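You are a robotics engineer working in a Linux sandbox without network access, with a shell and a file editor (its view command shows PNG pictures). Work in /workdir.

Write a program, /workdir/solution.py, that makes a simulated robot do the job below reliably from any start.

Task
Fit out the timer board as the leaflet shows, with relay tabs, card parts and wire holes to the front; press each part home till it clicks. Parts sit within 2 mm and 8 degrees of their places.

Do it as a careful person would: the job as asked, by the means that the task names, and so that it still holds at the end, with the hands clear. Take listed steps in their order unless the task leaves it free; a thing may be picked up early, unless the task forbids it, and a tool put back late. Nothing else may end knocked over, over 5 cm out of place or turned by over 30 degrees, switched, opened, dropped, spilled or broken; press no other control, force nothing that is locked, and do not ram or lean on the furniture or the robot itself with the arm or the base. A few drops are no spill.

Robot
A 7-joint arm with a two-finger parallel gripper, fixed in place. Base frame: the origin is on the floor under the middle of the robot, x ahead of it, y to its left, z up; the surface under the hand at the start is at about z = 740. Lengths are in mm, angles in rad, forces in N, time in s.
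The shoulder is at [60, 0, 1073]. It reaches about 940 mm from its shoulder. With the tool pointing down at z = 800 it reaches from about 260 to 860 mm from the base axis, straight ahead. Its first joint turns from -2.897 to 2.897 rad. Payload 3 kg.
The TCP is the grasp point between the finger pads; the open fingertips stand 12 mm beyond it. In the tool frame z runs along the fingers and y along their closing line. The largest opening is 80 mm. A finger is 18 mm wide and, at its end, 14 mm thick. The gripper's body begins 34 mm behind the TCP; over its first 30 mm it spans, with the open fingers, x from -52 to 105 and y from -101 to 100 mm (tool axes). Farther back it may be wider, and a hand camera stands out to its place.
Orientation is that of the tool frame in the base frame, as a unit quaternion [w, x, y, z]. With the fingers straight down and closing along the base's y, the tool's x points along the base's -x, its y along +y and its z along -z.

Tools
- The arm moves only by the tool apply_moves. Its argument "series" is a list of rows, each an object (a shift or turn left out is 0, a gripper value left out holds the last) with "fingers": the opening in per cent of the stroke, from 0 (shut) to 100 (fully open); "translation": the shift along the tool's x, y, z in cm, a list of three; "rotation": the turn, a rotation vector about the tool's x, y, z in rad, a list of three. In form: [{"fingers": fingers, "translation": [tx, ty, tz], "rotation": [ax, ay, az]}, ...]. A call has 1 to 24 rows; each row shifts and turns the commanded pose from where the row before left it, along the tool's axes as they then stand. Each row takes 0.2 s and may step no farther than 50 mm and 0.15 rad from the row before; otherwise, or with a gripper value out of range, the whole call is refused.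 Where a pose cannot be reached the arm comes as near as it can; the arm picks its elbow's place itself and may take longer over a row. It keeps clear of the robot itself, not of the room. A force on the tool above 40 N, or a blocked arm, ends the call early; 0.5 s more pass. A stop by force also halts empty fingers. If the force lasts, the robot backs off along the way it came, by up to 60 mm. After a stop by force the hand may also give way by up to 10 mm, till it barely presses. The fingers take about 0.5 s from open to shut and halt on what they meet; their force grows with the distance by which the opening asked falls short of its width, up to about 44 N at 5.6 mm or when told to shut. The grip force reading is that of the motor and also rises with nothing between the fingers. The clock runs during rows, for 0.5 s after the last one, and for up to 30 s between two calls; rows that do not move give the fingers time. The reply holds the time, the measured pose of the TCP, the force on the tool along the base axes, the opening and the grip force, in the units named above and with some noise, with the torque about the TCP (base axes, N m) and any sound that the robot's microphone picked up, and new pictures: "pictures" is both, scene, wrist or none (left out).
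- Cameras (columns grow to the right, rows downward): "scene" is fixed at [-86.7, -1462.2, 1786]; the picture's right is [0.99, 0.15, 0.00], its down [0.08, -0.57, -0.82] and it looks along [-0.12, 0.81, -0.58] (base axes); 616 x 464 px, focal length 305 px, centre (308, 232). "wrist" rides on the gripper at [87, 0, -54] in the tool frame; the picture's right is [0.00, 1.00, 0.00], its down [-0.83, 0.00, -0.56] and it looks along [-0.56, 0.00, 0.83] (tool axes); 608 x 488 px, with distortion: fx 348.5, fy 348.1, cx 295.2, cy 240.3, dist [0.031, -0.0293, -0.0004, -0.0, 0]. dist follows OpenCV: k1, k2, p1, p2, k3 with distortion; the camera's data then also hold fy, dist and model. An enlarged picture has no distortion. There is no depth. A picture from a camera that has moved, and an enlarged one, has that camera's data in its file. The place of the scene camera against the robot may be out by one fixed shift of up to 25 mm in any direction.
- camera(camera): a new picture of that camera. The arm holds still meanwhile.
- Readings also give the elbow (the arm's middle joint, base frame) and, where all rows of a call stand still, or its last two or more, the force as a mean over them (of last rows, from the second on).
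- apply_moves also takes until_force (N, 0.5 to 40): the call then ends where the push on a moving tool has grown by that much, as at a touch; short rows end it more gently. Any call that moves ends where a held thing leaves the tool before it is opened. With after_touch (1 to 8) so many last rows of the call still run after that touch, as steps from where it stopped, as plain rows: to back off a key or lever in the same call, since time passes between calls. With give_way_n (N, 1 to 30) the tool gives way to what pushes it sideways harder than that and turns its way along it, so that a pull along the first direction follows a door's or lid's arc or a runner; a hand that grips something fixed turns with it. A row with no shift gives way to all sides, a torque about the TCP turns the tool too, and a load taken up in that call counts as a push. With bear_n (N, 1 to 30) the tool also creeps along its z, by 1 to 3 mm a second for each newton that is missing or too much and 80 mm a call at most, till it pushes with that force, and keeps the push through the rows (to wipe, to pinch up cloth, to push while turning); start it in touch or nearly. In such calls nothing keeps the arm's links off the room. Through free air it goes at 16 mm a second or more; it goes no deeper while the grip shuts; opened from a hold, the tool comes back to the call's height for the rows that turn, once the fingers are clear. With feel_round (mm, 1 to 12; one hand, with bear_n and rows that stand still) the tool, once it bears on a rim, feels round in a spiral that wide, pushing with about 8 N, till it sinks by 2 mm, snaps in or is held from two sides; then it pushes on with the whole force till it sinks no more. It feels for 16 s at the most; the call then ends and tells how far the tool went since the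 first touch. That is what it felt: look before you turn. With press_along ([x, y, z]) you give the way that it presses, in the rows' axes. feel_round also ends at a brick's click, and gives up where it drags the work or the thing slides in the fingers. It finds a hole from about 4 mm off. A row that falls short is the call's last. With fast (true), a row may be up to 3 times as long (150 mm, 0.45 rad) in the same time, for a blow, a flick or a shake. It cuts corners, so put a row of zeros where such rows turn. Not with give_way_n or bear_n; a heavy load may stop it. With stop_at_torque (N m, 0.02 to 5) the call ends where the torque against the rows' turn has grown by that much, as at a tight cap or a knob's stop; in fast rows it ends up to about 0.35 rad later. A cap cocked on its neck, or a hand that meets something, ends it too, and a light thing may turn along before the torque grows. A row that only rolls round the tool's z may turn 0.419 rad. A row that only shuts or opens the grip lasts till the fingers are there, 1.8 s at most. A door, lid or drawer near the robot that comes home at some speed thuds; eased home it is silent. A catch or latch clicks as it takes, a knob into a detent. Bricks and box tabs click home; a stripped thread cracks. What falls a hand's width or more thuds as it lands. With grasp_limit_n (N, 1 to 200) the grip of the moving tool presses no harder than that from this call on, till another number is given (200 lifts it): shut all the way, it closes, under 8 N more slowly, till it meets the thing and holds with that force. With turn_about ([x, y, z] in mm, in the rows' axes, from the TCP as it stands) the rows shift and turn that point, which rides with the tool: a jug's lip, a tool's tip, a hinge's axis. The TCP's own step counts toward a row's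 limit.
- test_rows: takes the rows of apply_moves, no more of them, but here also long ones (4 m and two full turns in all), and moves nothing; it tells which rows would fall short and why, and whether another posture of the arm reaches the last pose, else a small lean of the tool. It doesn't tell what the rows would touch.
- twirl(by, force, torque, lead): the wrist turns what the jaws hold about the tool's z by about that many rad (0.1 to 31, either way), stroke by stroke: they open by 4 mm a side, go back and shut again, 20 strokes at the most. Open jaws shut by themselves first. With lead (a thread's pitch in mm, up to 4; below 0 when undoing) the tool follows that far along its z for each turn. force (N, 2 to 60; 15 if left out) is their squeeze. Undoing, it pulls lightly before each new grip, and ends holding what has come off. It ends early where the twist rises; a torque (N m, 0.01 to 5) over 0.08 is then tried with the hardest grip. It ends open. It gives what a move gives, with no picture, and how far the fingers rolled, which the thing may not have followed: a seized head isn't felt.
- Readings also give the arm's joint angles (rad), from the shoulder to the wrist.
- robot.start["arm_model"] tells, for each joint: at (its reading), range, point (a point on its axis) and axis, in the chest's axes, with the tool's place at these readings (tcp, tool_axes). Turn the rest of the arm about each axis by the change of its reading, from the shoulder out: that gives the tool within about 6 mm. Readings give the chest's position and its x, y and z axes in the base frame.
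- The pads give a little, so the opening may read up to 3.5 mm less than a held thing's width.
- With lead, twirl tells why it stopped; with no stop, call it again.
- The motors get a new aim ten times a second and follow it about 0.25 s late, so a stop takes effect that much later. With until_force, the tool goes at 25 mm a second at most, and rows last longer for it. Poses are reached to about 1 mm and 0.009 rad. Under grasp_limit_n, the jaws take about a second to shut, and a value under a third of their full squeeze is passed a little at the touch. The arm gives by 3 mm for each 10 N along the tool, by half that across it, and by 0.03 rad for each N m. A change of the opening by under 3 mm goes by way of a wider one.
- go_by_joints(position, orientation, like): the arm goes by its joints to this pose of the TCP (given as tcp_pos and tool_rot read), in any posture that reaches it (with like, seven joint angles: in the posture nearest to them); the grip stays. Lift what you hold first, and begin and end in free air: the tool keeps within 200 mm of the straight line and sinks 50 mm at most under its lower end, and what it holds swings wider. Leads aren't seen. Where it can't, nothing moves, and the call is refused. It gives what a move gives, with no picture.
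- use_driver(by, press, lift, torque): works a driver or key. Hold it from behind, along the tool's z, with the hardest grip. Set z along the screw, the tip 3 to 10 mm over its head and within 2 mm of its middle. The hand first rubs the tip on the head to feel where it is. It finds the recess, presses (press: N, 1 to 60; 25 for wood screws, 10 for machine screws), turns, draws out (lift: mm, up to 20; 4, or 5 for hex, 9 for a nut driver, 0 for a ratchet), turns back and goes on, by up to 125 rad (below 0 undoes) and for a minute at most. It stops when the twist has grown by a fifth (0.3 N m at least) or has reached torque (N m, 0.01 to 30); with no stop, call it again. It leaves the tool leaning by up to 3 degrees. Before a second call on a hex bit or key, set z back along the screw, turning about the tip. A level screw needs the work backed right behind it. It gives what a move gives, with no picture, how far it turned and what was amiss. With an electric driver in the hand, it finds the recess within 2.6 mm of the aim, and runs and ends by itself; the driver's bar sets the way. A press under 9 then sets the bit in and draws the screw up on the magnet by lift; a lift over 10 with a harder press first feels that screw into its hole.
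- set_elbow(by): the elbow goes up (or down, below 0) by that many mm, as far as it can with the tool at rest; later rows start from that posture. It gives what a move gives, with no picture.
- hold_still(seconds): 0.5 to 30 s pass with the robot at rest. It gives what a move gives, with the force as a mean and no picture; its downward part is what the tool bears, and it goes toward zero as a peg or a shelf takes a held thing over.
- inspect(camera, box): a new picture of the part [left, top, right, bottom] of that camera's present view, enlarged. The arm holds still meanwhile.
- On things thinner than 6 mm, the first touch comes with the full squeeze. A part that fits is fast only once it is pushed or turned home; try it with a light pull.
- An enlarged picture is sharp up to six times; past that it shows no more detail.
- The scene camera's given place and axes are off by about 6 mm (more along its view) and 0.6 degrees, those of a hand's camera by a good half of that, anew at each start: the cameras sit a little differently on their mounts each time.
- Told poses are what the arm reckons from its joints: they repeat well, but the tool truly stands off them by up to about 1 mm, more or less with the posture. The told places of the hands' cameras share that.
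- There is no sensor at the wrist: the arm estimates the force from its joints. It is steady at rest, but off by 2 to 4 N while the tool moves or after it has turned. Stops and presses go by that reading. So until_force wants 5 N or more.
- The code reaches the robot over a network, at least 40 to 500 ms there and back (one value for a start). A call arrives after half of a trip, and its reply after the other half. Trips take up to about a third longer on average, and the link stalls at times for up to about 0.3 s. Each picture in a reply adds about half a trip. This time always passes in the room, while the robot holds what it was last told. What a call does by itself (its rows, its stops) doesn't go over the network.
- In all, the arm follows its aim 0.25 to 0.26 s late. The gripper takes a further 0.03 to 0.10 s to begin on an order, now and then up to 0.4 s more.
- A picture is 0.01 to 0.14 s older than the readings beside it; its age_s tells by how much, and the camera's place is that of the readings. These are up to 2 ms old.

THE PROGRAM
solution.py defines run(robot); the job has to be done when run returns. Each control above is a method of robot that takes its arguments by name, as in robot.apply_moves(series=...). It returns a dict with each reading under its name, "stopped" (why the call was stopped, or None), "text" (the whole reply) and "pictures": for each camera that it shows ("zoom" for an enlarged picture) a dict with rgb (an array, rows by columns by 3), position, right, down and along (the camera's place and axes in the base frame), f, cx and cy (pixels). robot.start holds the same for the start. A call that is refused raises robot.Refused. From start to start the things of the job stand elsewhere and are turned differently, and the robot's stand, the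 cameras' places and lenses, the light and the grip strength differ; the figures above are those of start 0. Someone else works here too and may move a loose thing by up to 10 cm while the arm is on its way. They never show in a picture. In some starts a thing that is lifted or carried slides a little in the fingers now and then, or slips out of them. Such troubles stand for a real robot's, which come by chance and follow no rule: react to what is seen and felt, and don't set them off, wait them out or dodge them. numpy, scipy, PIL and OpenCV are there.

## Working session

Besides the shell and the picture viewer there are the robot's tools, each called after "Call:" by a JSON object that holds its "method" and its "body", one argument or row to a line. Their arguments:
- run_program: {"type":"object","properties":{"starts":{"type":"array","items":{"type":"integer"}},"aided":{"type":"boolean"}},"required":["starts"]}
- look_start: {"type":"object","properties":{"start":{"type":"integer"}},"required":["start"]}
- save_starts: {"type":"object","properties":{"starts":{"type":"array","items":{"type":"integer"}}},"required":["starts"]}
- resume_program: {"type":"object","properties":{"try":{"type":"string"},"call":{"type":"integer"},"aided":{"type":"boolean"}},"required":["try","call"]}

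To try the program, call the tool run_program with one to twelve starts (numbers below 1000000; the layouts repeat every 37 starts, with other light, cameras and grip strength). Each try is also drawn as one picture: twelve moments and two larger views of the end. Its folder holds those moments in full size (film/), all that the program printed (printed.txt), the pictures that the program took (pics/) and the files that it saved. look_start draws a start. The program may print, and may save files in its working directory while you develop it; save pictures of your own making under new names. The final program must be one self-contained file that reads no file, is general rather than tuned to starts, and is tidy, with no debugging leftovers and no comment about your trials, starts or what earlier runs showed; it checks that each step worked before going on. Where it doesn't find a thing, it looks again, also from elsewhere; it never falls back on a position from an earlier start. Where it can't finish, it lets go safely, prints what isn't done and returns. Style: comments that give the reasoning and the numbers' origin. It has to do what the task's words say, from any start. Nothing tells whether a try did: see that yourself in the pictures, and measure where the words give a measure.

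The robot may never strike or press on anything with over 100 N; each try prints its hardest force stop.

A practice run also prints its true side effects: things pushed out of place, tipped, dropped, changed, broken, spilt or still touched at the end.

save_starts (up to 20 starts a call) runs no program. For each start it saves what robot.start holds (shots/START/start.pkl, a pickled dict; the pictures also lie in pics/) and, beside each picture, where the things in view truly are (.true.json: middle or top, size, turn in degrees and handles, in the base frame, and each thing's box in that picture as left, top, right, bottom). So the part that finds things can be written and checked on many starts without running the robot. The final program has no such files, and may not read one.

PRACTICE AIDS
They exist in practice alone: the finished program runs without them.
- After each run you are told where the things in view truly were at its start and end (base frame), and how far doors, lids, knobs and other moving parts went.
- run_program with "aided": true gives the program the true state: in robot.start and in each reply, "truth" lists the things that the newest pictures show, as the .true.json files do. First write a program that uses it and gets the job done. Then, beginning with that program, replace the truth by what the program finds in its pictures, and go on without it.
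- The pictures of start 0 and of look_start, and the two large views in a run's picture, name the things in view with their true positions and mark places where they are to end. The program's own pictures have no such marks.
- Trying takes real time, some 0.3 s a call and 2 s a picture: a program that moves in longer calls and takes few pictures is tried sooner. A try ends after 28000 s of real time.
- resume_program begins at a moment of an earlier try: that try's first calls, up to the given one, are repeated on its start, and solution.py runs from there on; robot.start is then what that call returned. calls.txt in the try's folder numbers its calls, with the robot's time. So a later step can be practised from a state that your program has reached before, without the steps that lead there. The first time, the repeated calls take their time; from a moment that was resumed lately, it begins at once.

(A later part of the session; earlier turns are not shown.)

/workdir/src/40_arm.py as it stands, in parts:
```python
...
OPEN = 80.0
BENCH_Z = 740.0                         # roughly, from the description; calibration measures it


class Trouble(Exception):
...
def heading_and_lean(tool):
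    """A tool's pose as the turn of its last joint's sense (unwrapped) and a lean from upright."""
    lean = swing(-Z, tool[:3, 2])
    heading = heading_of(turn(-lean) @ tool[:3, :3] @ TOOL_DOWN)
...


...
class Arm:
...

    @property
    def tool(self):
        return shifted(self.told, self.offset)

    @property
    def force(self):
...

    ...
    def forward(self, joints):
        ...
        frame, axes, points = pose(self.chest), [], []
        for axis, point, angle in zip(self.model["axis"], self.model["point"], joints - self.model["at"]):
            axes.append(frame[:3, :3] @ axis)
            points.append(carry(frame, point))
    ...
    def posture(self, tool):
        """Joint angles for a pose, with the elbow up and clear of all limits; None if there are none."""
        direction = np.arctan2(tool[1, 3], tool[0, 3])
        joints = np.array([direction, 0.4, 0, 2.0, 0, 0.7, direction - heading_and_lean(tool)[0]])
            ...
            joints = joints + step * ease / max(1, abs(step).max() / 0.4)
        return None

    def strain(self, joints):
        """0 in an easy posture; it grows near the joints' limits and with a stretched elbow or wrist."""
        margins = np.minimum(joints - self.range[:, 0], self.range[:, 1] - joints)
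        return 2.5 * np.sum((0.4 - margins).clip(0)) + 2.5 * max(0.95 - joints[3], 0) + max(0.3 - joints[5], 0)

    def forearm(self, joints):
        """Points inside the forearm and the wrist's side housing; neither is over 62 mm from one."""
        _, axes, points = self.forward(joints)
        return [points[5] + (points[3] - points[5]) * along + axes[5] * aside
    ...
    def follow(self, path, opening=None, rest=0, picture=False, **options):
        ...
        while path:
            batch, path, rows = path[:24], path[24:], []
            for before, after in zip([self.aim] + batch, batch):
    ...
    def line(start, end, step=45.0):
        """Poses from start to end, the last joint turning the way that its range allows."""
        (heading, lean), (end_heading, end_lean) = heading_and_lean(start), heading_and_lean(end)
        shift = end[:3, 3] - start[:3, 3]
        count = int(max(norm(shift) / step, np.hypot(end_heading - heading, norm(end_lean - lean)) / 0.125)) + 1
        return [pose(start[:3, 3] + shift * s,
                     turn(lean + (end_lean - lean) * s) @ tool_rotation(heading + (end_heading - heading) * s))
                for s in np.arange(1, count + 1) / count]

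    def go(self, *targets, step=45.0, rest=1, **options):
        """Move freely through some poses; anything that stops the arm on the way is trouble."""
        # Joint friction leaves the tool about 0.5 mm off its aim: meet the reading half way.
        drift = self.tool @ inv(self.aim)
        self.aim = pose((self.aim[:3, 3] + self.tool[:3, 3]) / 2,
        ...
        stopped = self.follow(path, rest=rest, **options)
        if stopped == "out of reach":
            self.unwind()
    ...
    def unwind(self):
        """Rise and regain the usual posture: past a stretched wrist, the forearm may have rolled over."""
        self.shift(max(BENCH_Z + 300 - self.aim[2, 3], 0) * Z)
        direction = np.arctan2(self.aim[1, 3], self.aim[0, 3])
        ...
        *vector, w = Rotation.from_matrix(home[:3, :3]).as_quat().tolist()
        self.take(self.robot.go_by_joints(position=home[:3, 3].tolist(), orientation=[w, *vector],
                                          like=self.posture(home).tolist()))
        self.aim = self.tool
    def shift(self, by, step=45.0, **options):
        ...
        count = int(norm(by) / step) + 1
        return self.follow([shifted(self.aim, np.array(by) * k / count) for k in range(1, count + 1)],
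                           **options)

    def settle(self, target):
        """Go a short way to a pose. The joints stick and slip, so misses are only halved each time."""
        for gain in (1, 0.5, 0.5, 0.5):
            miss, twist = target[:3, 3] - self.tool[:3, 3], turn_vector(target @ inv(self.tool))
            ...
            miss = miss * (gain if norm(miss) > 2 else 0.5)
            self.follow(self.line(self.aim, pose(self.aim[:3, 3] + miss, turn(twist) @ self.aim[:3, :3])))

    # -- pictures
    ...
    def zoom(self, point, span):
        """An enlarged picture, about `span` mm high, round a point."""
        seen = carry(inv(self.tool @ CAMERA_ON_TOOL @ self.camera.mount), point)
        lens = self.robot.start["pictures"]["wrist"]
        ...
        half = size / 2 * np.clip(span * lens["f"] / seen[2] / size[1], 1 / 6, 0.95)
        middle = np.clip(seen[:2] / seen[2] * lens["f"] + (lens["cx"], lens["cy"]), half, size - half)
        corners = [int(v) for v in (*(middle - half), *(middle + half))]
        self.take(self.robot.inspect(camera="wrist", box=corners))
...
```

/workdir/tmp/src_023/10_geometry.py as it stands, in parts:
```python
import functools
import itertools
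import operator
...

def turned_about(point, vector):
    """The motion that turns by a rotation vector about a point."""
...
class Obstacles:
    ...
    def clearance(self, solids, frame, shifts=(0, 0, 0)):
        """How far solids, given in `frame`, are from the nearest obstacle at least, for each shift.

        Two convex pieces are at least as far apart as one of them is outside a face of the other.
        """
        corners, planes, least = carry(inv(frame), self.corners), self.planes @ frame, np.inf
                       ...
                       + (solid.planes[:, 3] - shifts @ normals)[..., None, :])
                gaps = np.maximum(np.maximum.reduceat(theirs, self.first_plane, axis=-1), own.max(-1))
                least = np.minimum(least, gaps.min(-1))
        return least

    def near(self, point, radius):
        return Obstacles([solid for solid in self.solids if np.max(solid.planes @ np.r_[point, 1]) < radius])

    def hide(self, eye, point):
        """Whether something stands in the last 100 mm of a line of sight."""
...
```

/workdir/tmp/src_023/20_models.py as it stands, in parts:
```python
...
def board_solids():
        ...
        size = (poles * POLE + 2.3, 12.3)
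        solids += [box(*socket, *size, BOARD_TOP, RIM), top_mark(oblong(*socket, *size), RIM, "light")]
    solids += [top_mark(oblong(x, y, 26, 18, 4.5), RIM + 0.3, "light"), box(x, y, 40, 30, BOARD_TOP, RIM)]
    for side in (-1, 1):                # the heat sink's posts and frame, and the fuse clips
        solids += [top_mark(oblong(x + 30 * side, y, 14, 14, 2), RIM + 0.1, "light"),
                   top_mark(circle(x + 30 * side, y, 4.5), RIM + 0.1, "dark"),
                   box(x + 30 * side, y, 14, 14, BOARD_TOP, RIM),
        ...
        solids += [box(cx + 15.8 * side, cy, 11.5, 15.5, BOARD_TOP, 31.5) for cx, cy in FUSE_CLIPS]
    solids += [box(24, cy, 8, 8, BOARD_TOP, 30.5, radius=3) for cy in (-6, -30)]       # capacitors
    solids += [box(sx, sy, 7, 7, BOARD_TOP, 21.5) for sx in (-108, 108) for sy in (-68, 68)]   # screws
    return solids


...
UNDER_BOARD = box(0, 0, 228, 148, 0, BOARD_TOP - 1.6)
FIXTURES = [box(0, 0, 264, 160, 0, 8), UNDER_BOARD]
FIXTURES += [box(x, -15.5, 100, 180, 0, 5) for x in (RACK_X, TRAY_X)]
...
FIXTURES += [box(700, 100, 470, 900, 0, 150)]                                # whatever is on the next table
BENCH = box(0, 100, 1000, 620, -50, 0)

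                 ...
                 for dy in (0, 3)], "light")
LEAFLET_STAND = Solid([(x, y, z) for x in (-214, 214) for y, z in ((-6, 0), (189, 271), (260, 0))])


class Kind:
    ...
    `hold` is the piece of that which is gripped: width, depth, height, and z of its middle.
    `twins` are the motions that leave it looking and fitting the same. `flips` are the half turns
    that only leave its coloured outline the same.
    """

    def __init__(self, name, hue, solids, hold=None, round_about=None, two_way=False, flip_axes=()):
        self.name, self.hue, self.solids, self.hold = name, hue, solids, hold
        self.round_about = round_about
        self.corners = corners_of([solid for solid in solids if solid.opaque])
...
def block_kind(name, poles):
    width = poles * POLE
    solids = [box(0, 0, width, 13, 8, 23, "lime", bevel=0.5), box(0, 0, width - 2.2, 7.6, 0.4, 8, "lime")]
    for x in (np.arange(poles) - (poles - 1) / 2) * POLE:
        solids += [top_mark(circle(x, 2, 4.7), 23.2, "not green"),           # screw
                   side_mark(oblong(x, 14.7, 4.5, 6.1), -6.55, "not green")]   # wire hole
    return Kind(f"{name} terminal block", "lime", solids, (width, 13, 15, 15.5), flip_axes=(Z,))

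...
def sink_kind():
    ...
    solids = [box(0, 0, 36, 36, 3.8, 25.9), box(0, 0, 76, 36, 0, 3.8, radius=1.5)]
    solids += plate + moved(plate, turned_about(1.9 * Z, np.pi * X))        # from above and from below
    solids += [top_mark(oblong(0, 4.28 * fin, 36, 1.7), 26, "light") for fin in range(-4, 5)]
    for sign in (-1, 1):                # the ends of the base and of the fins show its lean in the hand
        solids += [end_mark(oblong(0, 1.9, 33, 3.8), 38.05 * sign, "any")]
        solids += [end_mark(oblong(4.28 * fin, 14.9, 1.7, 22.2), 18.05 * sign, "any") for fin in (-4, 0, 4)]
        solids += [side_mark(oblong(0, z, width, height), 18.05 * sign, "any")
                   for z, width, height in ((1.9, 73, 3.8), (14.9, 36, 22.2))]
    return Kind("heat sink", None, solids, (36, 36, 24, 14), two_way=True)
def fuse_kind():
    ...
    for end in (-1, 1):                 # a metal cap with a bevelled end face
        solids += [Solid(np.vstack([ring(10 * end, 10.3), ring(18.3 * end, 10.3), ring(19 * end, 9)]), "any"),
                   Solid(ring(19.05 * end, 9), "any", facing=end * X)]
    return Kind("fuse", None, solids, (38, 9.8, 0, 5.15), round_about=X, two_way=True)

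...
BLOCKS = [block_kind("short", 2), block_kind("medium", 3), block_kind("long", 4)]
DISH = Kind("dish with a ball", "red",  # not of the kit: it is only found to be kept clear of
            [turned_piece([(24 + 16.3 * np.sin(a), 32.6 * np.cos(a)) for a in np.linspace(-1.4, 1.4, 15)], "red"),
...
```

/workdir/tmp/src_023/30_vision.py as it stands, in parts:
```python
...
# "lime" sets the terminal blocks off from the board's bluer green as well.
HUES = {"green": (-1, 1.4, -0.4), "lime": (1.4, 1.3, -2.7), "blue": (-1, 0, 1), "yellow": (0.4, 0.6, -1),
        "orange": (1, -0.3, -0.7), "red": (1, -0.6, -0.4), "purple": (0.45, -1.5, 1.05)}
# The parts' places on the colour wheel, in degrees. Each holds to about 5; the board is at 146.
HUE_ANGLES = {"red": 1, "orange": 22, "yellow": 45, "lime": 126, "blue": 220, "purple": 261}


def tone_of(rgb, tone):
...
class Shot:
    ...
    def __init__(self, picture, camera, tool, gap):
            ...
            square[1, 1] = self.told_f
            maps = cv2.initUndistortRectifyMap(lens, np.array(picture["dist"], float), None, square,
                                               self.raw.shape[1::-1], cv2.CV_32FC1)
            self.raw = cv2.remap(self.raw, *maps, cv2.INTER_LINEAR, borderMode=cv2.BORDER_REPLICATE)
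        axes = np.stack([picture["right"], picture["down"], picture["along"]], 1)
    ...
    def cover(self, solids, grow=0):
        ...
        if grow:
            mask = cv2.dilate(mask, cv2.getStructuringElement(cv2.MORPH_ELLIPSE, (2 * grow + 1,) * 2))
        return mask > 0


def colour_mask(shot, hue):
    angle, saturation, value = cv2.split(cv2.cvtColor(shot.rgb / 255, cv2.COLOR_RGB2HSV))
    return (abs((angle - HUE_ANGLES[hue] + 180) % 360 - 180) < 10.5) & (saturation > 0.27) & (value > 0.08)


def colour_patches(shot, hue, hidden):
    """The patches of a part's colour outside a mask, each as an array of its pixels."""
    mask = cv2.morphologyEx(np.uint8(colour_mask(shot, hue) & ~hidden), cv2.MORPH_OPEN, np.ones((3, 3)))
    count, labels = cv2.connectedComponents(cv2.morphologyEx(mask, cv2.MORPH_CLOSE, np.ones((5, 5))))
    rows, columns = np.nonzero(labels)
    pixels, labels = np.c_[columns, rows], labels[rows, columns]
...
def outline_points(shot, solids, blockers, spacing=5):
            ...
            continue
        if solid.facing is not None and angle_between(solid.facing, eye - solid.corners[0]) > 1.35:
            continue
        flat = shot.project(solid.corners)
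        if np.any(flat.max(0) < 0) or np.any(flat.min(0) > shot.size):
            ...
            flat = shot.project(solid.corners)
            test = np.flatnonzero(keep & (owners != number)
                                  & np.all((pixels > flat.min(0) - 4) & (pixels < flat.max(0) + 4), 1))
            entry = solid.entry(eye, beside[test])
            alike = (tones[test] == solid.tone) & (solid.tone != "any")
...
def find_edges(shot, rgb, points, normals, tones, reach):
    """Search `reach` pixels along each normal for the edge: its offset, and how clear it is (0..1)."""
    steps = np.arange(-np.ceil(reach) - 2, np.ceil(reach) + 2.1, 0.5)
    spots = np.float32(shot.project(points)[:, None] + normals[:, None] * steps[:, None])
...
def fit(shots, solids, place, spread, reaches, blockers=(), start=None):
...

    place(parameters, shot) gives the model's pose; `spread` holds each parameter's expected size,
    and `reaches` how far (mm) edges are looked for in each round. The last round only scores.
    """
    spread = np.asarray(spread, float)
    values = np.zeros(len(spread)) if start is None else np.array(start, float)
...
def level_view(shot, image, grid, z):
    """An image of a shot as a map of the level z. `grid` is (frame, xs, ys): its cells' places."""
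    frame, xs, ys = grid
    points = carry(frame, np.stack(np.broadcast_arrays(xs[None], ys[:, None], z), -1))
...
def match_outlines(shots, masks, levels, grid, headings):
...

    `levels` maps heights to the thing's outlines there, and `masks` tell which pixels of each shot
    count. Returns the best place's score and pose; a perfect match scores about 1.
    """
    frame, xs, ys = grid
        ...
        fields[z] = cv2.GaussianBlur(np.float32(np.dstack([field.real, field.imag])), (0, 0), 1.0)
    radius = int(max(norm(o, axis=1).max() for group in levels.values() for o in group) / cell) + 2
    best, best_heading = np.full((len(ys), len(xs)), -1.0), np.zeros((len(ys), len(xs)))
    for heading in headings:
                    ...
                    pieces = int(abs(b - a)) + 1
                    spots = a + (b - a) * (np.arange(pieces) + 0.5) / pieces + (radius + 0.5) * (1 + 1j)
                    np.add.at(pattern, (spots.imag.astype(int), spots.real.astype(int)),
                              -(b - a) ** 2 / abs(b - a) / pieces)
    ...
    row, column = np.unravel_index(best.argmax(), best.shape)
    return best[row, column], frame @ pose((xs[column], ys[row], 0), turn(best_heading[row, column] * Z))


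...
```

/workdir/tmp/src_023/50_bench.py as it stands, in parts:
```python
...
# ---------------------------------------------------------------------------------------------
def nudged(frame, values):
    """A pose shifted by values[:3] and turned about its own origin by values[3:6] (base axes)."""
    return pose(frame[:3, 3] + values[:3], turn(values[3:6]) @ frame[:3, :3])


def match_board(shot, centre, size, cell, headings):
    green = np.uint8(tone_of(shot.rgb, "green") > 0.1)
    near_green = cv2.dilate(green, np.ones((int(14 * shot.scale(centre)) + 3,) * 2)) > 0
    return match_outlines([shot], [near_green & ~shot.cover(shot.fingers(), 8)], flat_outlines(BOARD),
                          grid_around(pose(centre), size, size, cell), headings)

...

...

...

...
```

```bash
cd /workdir && cp -r src tmp/src_024a && cat > /tmp/e.py <<'E'
exec(open('/workdir/dev/sub.py').read())
sub('10_geometry.py',
('import functools\n','''"""Fit out the timer board: heat sink, push pins, cards, fuses, relays and terminal blocks.

Everything is found with the wrist camera, by fitting models of the things' outlines to pictures.
The board comes first. It serves to calibrate the camera, and all seats are given in its frame.
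The parts are then fitted in the leaflet's order. Each is looked at before it is gripped and again
in the fingers, and is pressed down until its catch is heard. A part that lies on its side, faces
the wrong way or is hemmed in is first set down somewhere better. After any trouble the hand is
freed, the bench is searched again, and the step is planned anew from what is seen then.
"""
import functools
'''),
('''                gaps = np.maximum(np.maximum.reduceat(theirs, self.first_plane, axis=-1), own.max(-1))
                least = np.minimum(least, gaps.min(-1))
''','''                theirs = np.maximum.reduceat(theirs, self.first_plane, axis=-1)
                least = np.minimum(least, np.maximum(theirs, own.max(-1)).min(-1))
'''),
('''        return Obstacles([solid for solid in self.solids if np.max(solid.planes @ np.r_[point, 1]) < radius])
''','''        return Obstacles([solid for solid in self.solids
                          if np.max(solid.planes @ np.r_[point, 1]) < radius])
'''),
('''        """How far solids, given in `frame`, are from the nearest obstacle at least, for each shift.

        Two convex pieces are at least as far apart as one of them is outside a face of the other.
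''','''        """How far solids in `frame` are from the nearest obstacle at least, for each shift.

        Two convex pieces are at least as far apart as one of them is outside a face of the other.
'''))
sub('20_models.py',
('''        solids += [box(*socket, *size, BOARD_TOP, RIM), top_mark(oblong(*socket, *size), RIM, "light")]
    solids += [top_mark(oblong(x, y, 26, 18, 4.5), RIM + 0.3, "light"), box(x, y, 40, 30, BOARD_TOP, RIM)]
''','''        solids += [box(*socket, *size, BOARD_TOP, RIM),
                   top_mark(oblong(*socket, *size), RIM, "light")]
    solids += [top_mark(oblong(x, y, 26, 18, 4.5), RIM + 0.3, "light"),     # paste on the chip
               box(x, y, 40, 30, BOARD_TOP, RIM)]
'''),
('''    solids += [box(24, cy, 8, 8, BOARD_TOP, 30.5, radius=3) for cy in (-6, -30)]       # capacitors
    solids += [box(sx, sy, 7, 7, BOARD_TOP, 21.5) for sx in (-108, 108) for sy in (-68, 68)]   # screws
    return solids
''','''    capacitors = [box(24, cy, 8, 8, BOARD_TOP, 30.5, radius=3) for cy in (-6, -30)]
    screws = [box(sx, sy, 7, 7, BOARD_TOP, 21.5) for sx in (-108, 108) for sy in (-68, 68)]
    return solids + capacitors + screws
'''),
(('FIXTURES = [box(0, 0, 264','BENCH = box'),'''FIXTURES = [box(0, 0, 264, 160, 0, 8), UNDER_BOARD]                         # the board's base
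FIXTURES += [box(x, -15.5, 100, 180, 0, 5) for x in (RACK_X, TRAY_X)]       # the two plates
FIXTURES += [box(RACK_X, PIN_NESTS[0][1], 70, 22, 5, 18.2)]                 # and their holders
FIXTURES += [box(x, y, 52, 10, 5, 13.5) for x, y, _ in CARD_NESTS]
FIXTURES += [box(x + dx, y, 12, 17, 5, 16.5) for dx in (-16, 16) for x, y, _ in FUSE_NESTS]
FIXTURES += [box(TRAY_X + dx, y, width, 13, 5, 13)
             for dx, y, width in ((-23, -36, 19), (21, -36, 26), (0, -80, 34))]
FIXTURES += [box(700, 100, 470, 900, 0, 150)]       # room for whatever is on the next table
'''),
('''LEAFLET_STAND = Solid([(x, y, z) for x in (-214, 214) for y, z in ((-6, 0), (189, 271), (260, 0))])
''','''LEAFLET_STAND = Solid([(x, y, z) for x in (-214, 214) for y, z in ((-6, 0), (189, 271), (260, 0))])
'''),
('''    `twins` are the motions that leave it looking and fitting the same. `flips` are the half turns
    that only leave its coloured outline the same.
''','''    `twins` are the motions that leave it looking and fitting the same. `flips` are the half turns
    that only leave its coloured outline the same.
'''),
('''    def __init__(self, name, hue, solids, hold=None, round_about=None, two_way=False, flip_axes=()):
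''','''    def __init__(self, name, hue, solids, hold=None, round_about=None, two_way=False,
                 flip_axes=()):
'''),
('''    solids = [box(0, 0, width, 13, 8, 23, "lime", bevel=0.5), box(0, 0, width - 2.2, 7.6, 0.4, 8, "lime")]
''','''    solids = [box(0, 0, width, 13, 8, 23, "lime", bevel=0.5),
              box(0, 0, width - 2.2, 7.6, 0.4, 8, "lime")]
'''),
('''        solids += [top_mark(circle(x, 2, 4.7), 23.2, "not green"),           # screw
                   side_mark(oblong(x, 14.7, 4.5, 6.1), -6.55, "not green")]   # wire hole
''','''        solids += [top_mark(circle(x, 2, 4.7), 23.2, "not green"),              # screw
                   side_mark(oblong(x, 14.7, 4.5, 6.1), -6.55, "not green")]    # wire hole
'''),
('''    solids += plate + moved(plate, turned_about(1.9 * Z, np.pi * X))        # from above and from below
''','''    solids += plate + moved(plate, turned_about(1.9 * Z, np.pi * X))    # from above and from below
'''),
('''    for sign in (-1, 1):                # the ends of the base and of the fins show its lean in the hand
''','''    for sign in (-1, 1):                # the ends of its base and fins show its lean in the hand
'''),
('''        solids += [end_mark(oblong(4.28 * fin, 14.9, 1.7, 22.2), 18.05 * sign, "any") for fin in (-4, 0, 4)]
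''','''        solids += [end_mark(oblong(4.28 * fin, 14.9, 1.7, 22.2), 18.05 * sign, "any")
                   for fin in (-4, 0, 4)]
'''),
('''        solids += [Solid(np.vstack([ring(10 * end, 10.3), ring(18.3 * end, 10.3), ring(19 * end, 9)]), "any"),
                   Solid(ring(19.05 * end, 9), "any", facing=end * X)]
''','''        cap = np.vstack([ring(10 * end, 10.3), ring(18.3 * end, 10.3), ring(19 * end, 9)])
        solids += [Solid(cap, "any"), Solid(ring(19.05 * end, 9), "any", facing=end * X)]
'''),
(('DISH = Kind(','KINDS = '),'''BALL = [(24 + 16.3 * np.sin(a), 32.6 * np.cos(a)) for a in np.linspace(-1.4, 1.4, 15)]
DISH = Kind("dish with a ball", "red",  # not of the kit: it is only found to be kept clear of
            [turned_piece(BALL, "red"), turned_piece([(0, 72), (19, 72)])], round_about=Z)
'''))
sub('30_vision.py',
('''HUES = {"green": (-1, 1.4, -0.4), "lime": (1.4, 1.3, -2.7), "blue": (-1, 0, 1), "yellow": (0.4, 0.6, -1),
        "orange": (1, -0.3, -0.7), "red": (1, -0.6, -0.4), "purple": (0.45, -1.5, 1.05)}
# The parts' places on the colour wheel, in degrees. Each holds to about 5; the board is at 146.
''','''HUES = {"green": (-1, 1.4, -0.4), "lime": (1.4, 1.3, -2.7), "blue": (-1, 0, 1),
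        "yellow": (0.4, 0.6, -1), "orange": (1, -0.3, -0.7), "red": (1, -0.6, -0.4),
        "purple": (0.45, -1.5, 1.05)}
# The parts' places on the colour wheel in degrees, with the camera's colour cast taken out.
# The nearest two, and lime and the board's green (146), are 20 apart.
'''),
('''            maps = cv2.initUndistortRectifyMap(lens, np.array(picture["dist"], float), None, square,
                                               self.raw.shape[1::-1], cv2.CV_32FC1)
''','''            maps = cv2.initUndistortRectifyMap(lens, np.array(picture["dist"], float), None,
                                               square, self.raw.shape[1::-1], cv2.CV_32FC1)
'''),
('''            mask = cv2.dilate(mask, cv2.getStructuringElement(cv2.MORPH_ELLIPSE, (2 * grow + 1,) * 2))
''','''            disc = cv2.getStructuringElement(cv2.MORPH_ELLIPSE, (2 * grow + 1,) * 2)
            mask = cv2.dilate(mask, disc)
'''),
('''def colour_mask(shot, hue):
''','''def colour_mask(shot, hue):
    """The pixels nearer to a hue than half way to the next, and neither grey nor black."""
'''),
('''    return (abs((angle - HUE_ANGLES[hue] + 180) % 360 - 180) < 10.5) & (saturation > 0.27) & (value > 0.08)
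''','''    off = abs((angle - HUE_ANGLES[hue] + 180) % 360 - 180)
    return (off < 10.5) & (saturation > 0.27) & (value > 0.08)
'''),
('''    mask = cv2.morphologyEx(np.uint8(colour_mask(shot, hue) & ~hidden), cv2.MORPH_OPEN, np.ones((3, 3)))
    count, labels = cv2.connectedComponents(cv2.morphologyEx(mask, cv2.MORPH_CLOSE, np.ones((5, 5))))
''','''    mask = np.uint8(colour_mask(shot, hue) & ~hidden)
    mask = cv2.morphologyEx(mask, cv2.MORPH_OPEN, np.ones((3, 3)))
    mask = cv2.morphologyEx(mask, cv2.MORPH_CLOSE, np.ones((5, 5)))
    count, labels = cv2.connectedComponents(mask)
'''),
('''        if solid.facing is not None and angle_between(solid.facing, eye - solid.corners[0]) > 1.35:
            continue
''','''        if solid.facing is not None and angle_between(solid.facing, eye - solid.corners[0]) > 1.35:
            continue                    # seen from behind, or nearly edge on
'''),
('''            test = np.flatnonzero(keep & (owners != number)
                                  & np.all((pixels > flat.min(0) - 4) & (pixels < flat.max(0) + 4), 1))
''','''            within = np.all((pixels > flat.min(0) - 4) & (pixels < flat.max(0) + 4), 1)
            test = np.flatnonzero(keep & (owners != number) & within)
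'''),
('''    """Search `reach` pixels along each normal for the edge: its offset, and how clear it is (0..1)."""
''','''    """Search `reach` pixels along each normal for the edge: its offset and clearness (0 to 1)."""
'''),
('''    place(parameters, shot) gives the model's pose; `spread` holds each parameter's expected size,
    and `reaches` how far (mm) edges are looked for in each round. The last round only scores.
''','''    place(parameters, shot) gives the model's pose; `spread` holds each parameter's expected size,
    and `reaches` how far (mm) edges are looked for in each round. The last round only scores.
    Shade and glare wipe out some edges, so a right pose finds 0.6 to 0.9; chance finds about 0.3.
'''),
('''    """An image of a shot as a map of the level z. `grid` is (frame, xs, ys): its cells' places."""
''','''    """An image of a shot as a map of the level z. `grid` is (frame, xs, ys): its cells' places."""
'''),
('''    `levels` maps heights to the thing's outlines there, and `masks` tell which pixels of each shot
    count. Returns the best place's score and pose; a perfect match scores about 1.
''','''    `levels` maps heights to the thing's outlines there, and `masks` tell which pixels of each
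    shot count. Returns the best place's score and pose; a perfect match scores about 1.
'''),
('''    radius = int(max(norm(o, axis=1).max() for group in levels.values() for o in group) / cell) + 2
''','''    radius = int(max(norm(o, axis=1).max() for group in levels.values() for o in group) / cell) + 2
'''),
('''                    spots = a + (b - a) * (np.arange(pieces) + 0.5) / pieces + (radius + 0.5) * (1 + 1j)
''','''                    spots = (a + (b - a) * (np.arange(pieces) + 0.5) / pieces
                             + (radius + 0.5) * (1 + 1j))
'''),
('''    return best[row, column], frame @ pose((xs[column], ys[row], 0), turn(best_heading[row, column] * Z))
''','''    place = pose((xs[column], ys[row], 0), turn(best_heading[row, column] * Z))
    return best[row, column], frame @ place
'''))
sub('40_arm.py',
('''    """A tool's pose as the turn of its last joint's sense (unwrapped) and a lean from upright."""
''','''    """A tool's heading, unwrapped as its last joint has to turn, and its lean from upright."""
'''),
('''        for axis, point, angle in zip(self.model["axis"], self.model["point"], joints - self.model["at"]):
''','''        angles = joints - self.model["at"]
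        for axis, point, angle in zip(self.model["axis"], self.model["point"], angles):
'''),
('''        """Joint angles for a pose, with the elbow up and clear of all limits; None if there are none."""
''','''        """Joint angles for a pose with the elbow up and clear of all limits, or None."""
'''),
('''        """0 in an easy posture; it grows near the joints' limits and with a stretched elbow or wrist."""
''','''        """0 in an easy posture; it grows near joint limits and with a stretched elbow or wrist."""
'''),
('''        return 2.5 * np.sum((0.4 - margins).clip(0)) + 2.5 * max(0.95 - joints[3], 0) + max(0.3 - joints[5], 0)
''','''        return (2.5 * np.sum((0.4 - margins).clip(0)) + 2.5 * max(0.95 - joints[3], 0)
                + max(0.3 - joints[5], 0))
'''),
('''        """Points inside the forearm and the wrist's side housing; neither is over 62 mm from one."""
''','''        """Points in the forearm and the wrist's side housing; both lie within 62 mm of these."""
'''),
(('''            batch, path, rows = path[:24]''','''        return None

    @staticmethod'''),'''            batch, path, rows = path[:24], path[24:], []    # a call takes 24 rows at most
            for before, after in zip([self.aim] + batch, batch):
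                step = inv(before) @ after
                rows.append({"translation": (step[:3, 3] / 10).tolist(),
                             "rotation": turn_vector(step).tolist(),
                             "fingers": self.opening / OPEN * 100})
            pictures = "wrist" if picture and not path else "none"
            reply = self.take(self.robot.apply_moves(series=rows, pictures=pictures, **options))
            stopped = reply["stopped"] or (OUT_OF_REACH if OUT_OF_REACH in reply["text"] else None)
            self.aim = self.tool if stopped else batch[-1]
            if stopped:
                return stopped
'''),
('''BENCH_Z = 740.0                         # roughly, from the description; calibration measures it
''','''BENCH_Z = 740.0                         # roughly, from the description; calibration measures it
OUT_OF_REACH = "out of reach"           # a reply's words for a row that fell short
'''),
('''        if stopped == "out of reach":''','''        if stopped == OUT_OF_REACH:'''),
(('''        """Poses from start to end, the last''','''    def go('''),'''        """Poses from start to end, the last joint turning the way that its range allows.

        The steps leave room under a row's limits of 50 mm and 0.15 rad.
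        """
        (heading, lean), (end_heading, end_lean) = heading_and_lean(start), heading_and_lean(end)
        shift, spin, tilt = end[:3, 3] - start[:3, 3], end_heading - heading, end_lean - lean
        count = int(max(norm(shift) / step, np.hypot(spin, norm(tilt)) / 0.125)) + 1
        return [pose(start[:3, 3] + shift * s,
                     turn(lean + tilt * s) @ tool_rotation(heading + spin * s))
                for s in np.arange(1, count + 1) / count]

'''),
('''        """Rise and regain the usual posture: past a stretched wrist, the forearm may have rolled over."""
''','''        """Rise and regain the usual posture: past a stretched wrist the forearm may roll over."""
'''),
('''        self.take(self.robot.go_by_joints(position=home[:3, 3].tolist(), orientation=[w, *vector],
''','''        self.take(self.robot.go_by_joints(position=home[:3, 3].tolist(), orientation=[w, *vector],
'''),
('''        return self.follow([shifted(self.aim, np.array(by) * k / count) for k in range(1, count + 1)],
                           **options)
''','''        path = [shifted(self.aim, np.array(by) * k / count) for k in range(1, count + 1)]
        return self.follow(path, **options)
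'''),
('''        """Go a short way to a pose. The joints stick and slip, so misses are only halved each time."""
''','''        """Go a short way to a pose. The joints stick and slip, so a miss is halved at a time."""
'''),
('''            self.follow(self.line(self.aim, pose(self.aim[:3, 3] + miss, turn(twist) @ self.aim[:3, :3])))
''','''            self.follow(self.line(self.aim, nudged(self.aim, np.r_[miss, twist])))
'''),
('''        middle = np.clip(seen[:2] / seen[2] * lens["f"] + (lens["cx"], lens["cy"]), half, size - half)
''','''        pixel = seen[:2] / seen[2] * lens["f"] + (lens["cx"], lens["cy"])
        middle = np.clip(pixel, half, size - half)
'''),
('''        """An enlarged picture, about `span` mm high, round a point."""
''','''        """A picture about `span` mm high round a point, enlarged up to the useful six times."""
'''),
('''    @property
    def force(self):
        return np.array(self.reply.get("mean force", self.reply["force"]), float)

''',''))
sub('10_geometry.py',('''def turned_about(''','''def nudged(frame, values):
    """A pose shifted by values[:3] and turned about its own origin by values[3:6] (base axes)."""
    return pose(frame[:3, 3] + values[:3], turn(values[3:6]) @ frame[:3, :3])


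def turned_about('''))
sub('50_bench.py',(('def nudged(','def match_board'),''),
(('''    return match_outlines([shot], [near_green''','''def find_board'''),'''    mask = near_green & ~shot.cover(shot.fingers(), 8)
    grid = grid_around(pose(centre), size, size, cell)
    return match_outlines([shot], [mask], flat_outlines(BOARD), grid, headings)


'''),
('''def match_board(shot, centre, size, cell, headings):
''','''def match_board(shot, centre, size, cell, headings):
    """Search a square of the bench for the board's outlines, among the edges near to green."""
'''),
('''            arm.go(*[pose((480 * np.cos(a), 480 * np.sin(a), BENCH_Z + 330), tool_rotation(a, 0.15))
                     for a in arc], picture=True)
''','''            arm.go(*[pose(turn(a * Z) @ (480, 0, BENCH_Z + 330), tool_rotation(a, 0.15))
                     for a in arc], picture=True)
'''),
('''        score, board = match_board(arm.shot, centre, 900, 2.5, facing + np.radians(np.arange(-90, 91, 3)))
        if score > 0.27:                # a board in view scores over 0.3, anything else under 0.2
''','''        headings = facing + np.radians(np.arange(-90, 91, 3))
        score, board = match_board(arm.shot, centre, 900, 2.5, headings)
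        if score > 0.27:                # from this far its edges are faint; chance stays under 0.2
'''),
('''        values, share = fit([shot], BOARD, lambda v, _: nudged(rough, v), [5, 5, 10, 0.01, 0.01, 0.03],
                            (4, 3, 2, 1, 1))
''','''        values, share = fit([shot], BOARD, lambda v, _: nudged(rough, v),
                            [5, 5, 10, 0.01, 0.01, 0.03], (4, 3, 2, 1, 1))
'''),
('''    spread = np.array([6, 6, 6,''','''    # The mount's shift and turn (the description gives their size), the lens, the board's pose.
    spread = np.array([6, 6, 6,'''),
('''    values, share = fit([shot for shot, _, _ in sightings], BOARD, place, spread, (2, 1, 0.7, 0.5, 0.7),
                        start=values)
''','''    values, share = fit([shot for shot, _, _ in sightings], BOARD, place, spread,
                        (2, 1, 0.7, 0.5, 0.7), start=values)
'''),
(('''    counts = [np.float32(''','''    values, _ = fit(shots, [LEAFLET]'''),'''    in_front = moved(BOARD + FIXTURES, board)
    counts = [np.float32(~shot.cover(shot.fingers() + in_front, 3)) for shot in shots]
    best = (-np.inf, None)
    for heading in np.radians(np.arange(-16, 17, 2)):
        facing, score = turn(heading * Z), 0
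        for shot, light, count in zip(shots, lights, counts):
            pixels = [np.float32(shot.project(carry(board, offsets[:, None] + points @ facing.T)))
                      for points in (rim + inward, rim - inward * (1, 1, 0))]
            inner, outer, inner_counts, outer_counts = (
                cv2.remap(image, p[..., 0], p[..., 1], cv2.INTER_LINEAR)
                for image in (light, count) for p in pixels)
            score = score + np.sum((inner - outer).clip(-0.2, 0.2) * inner_counts * outer_counts, 1)
        best = max(best, (score.max(), board @ pose(offsets[score.argmax()], facing)), key=first)
'''),
('''    values, _ = fit(shots, [LEAFLET], lambda v, _: nudged(best[1], np.r_[v[:2], 0, 0, 0, v[2]]),
                    [10, 10, 0.05], (7, 5, 3, 3))
    return nudged(best[1], np.r_[values[:2], 0, 0, 0, values[2]])
''','''
    def place(values, _=None):
        return nudged(best[1], np.r_[values[:2], 0, 0, 0, values[2]])

    return place(fit(shots, [LEAFLET], place, [10, 10, 0.05], (7, 5, 3, 3))[0])
'''))
E
./py /tmp/e.py; grep -n "\.force\b" src/*.py dev/trace.py dev/drop.py; awk 'length>100 {print FILENAME":"FNR": "$0}' src/[1-5]*.py
```

```text
(no output)
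```

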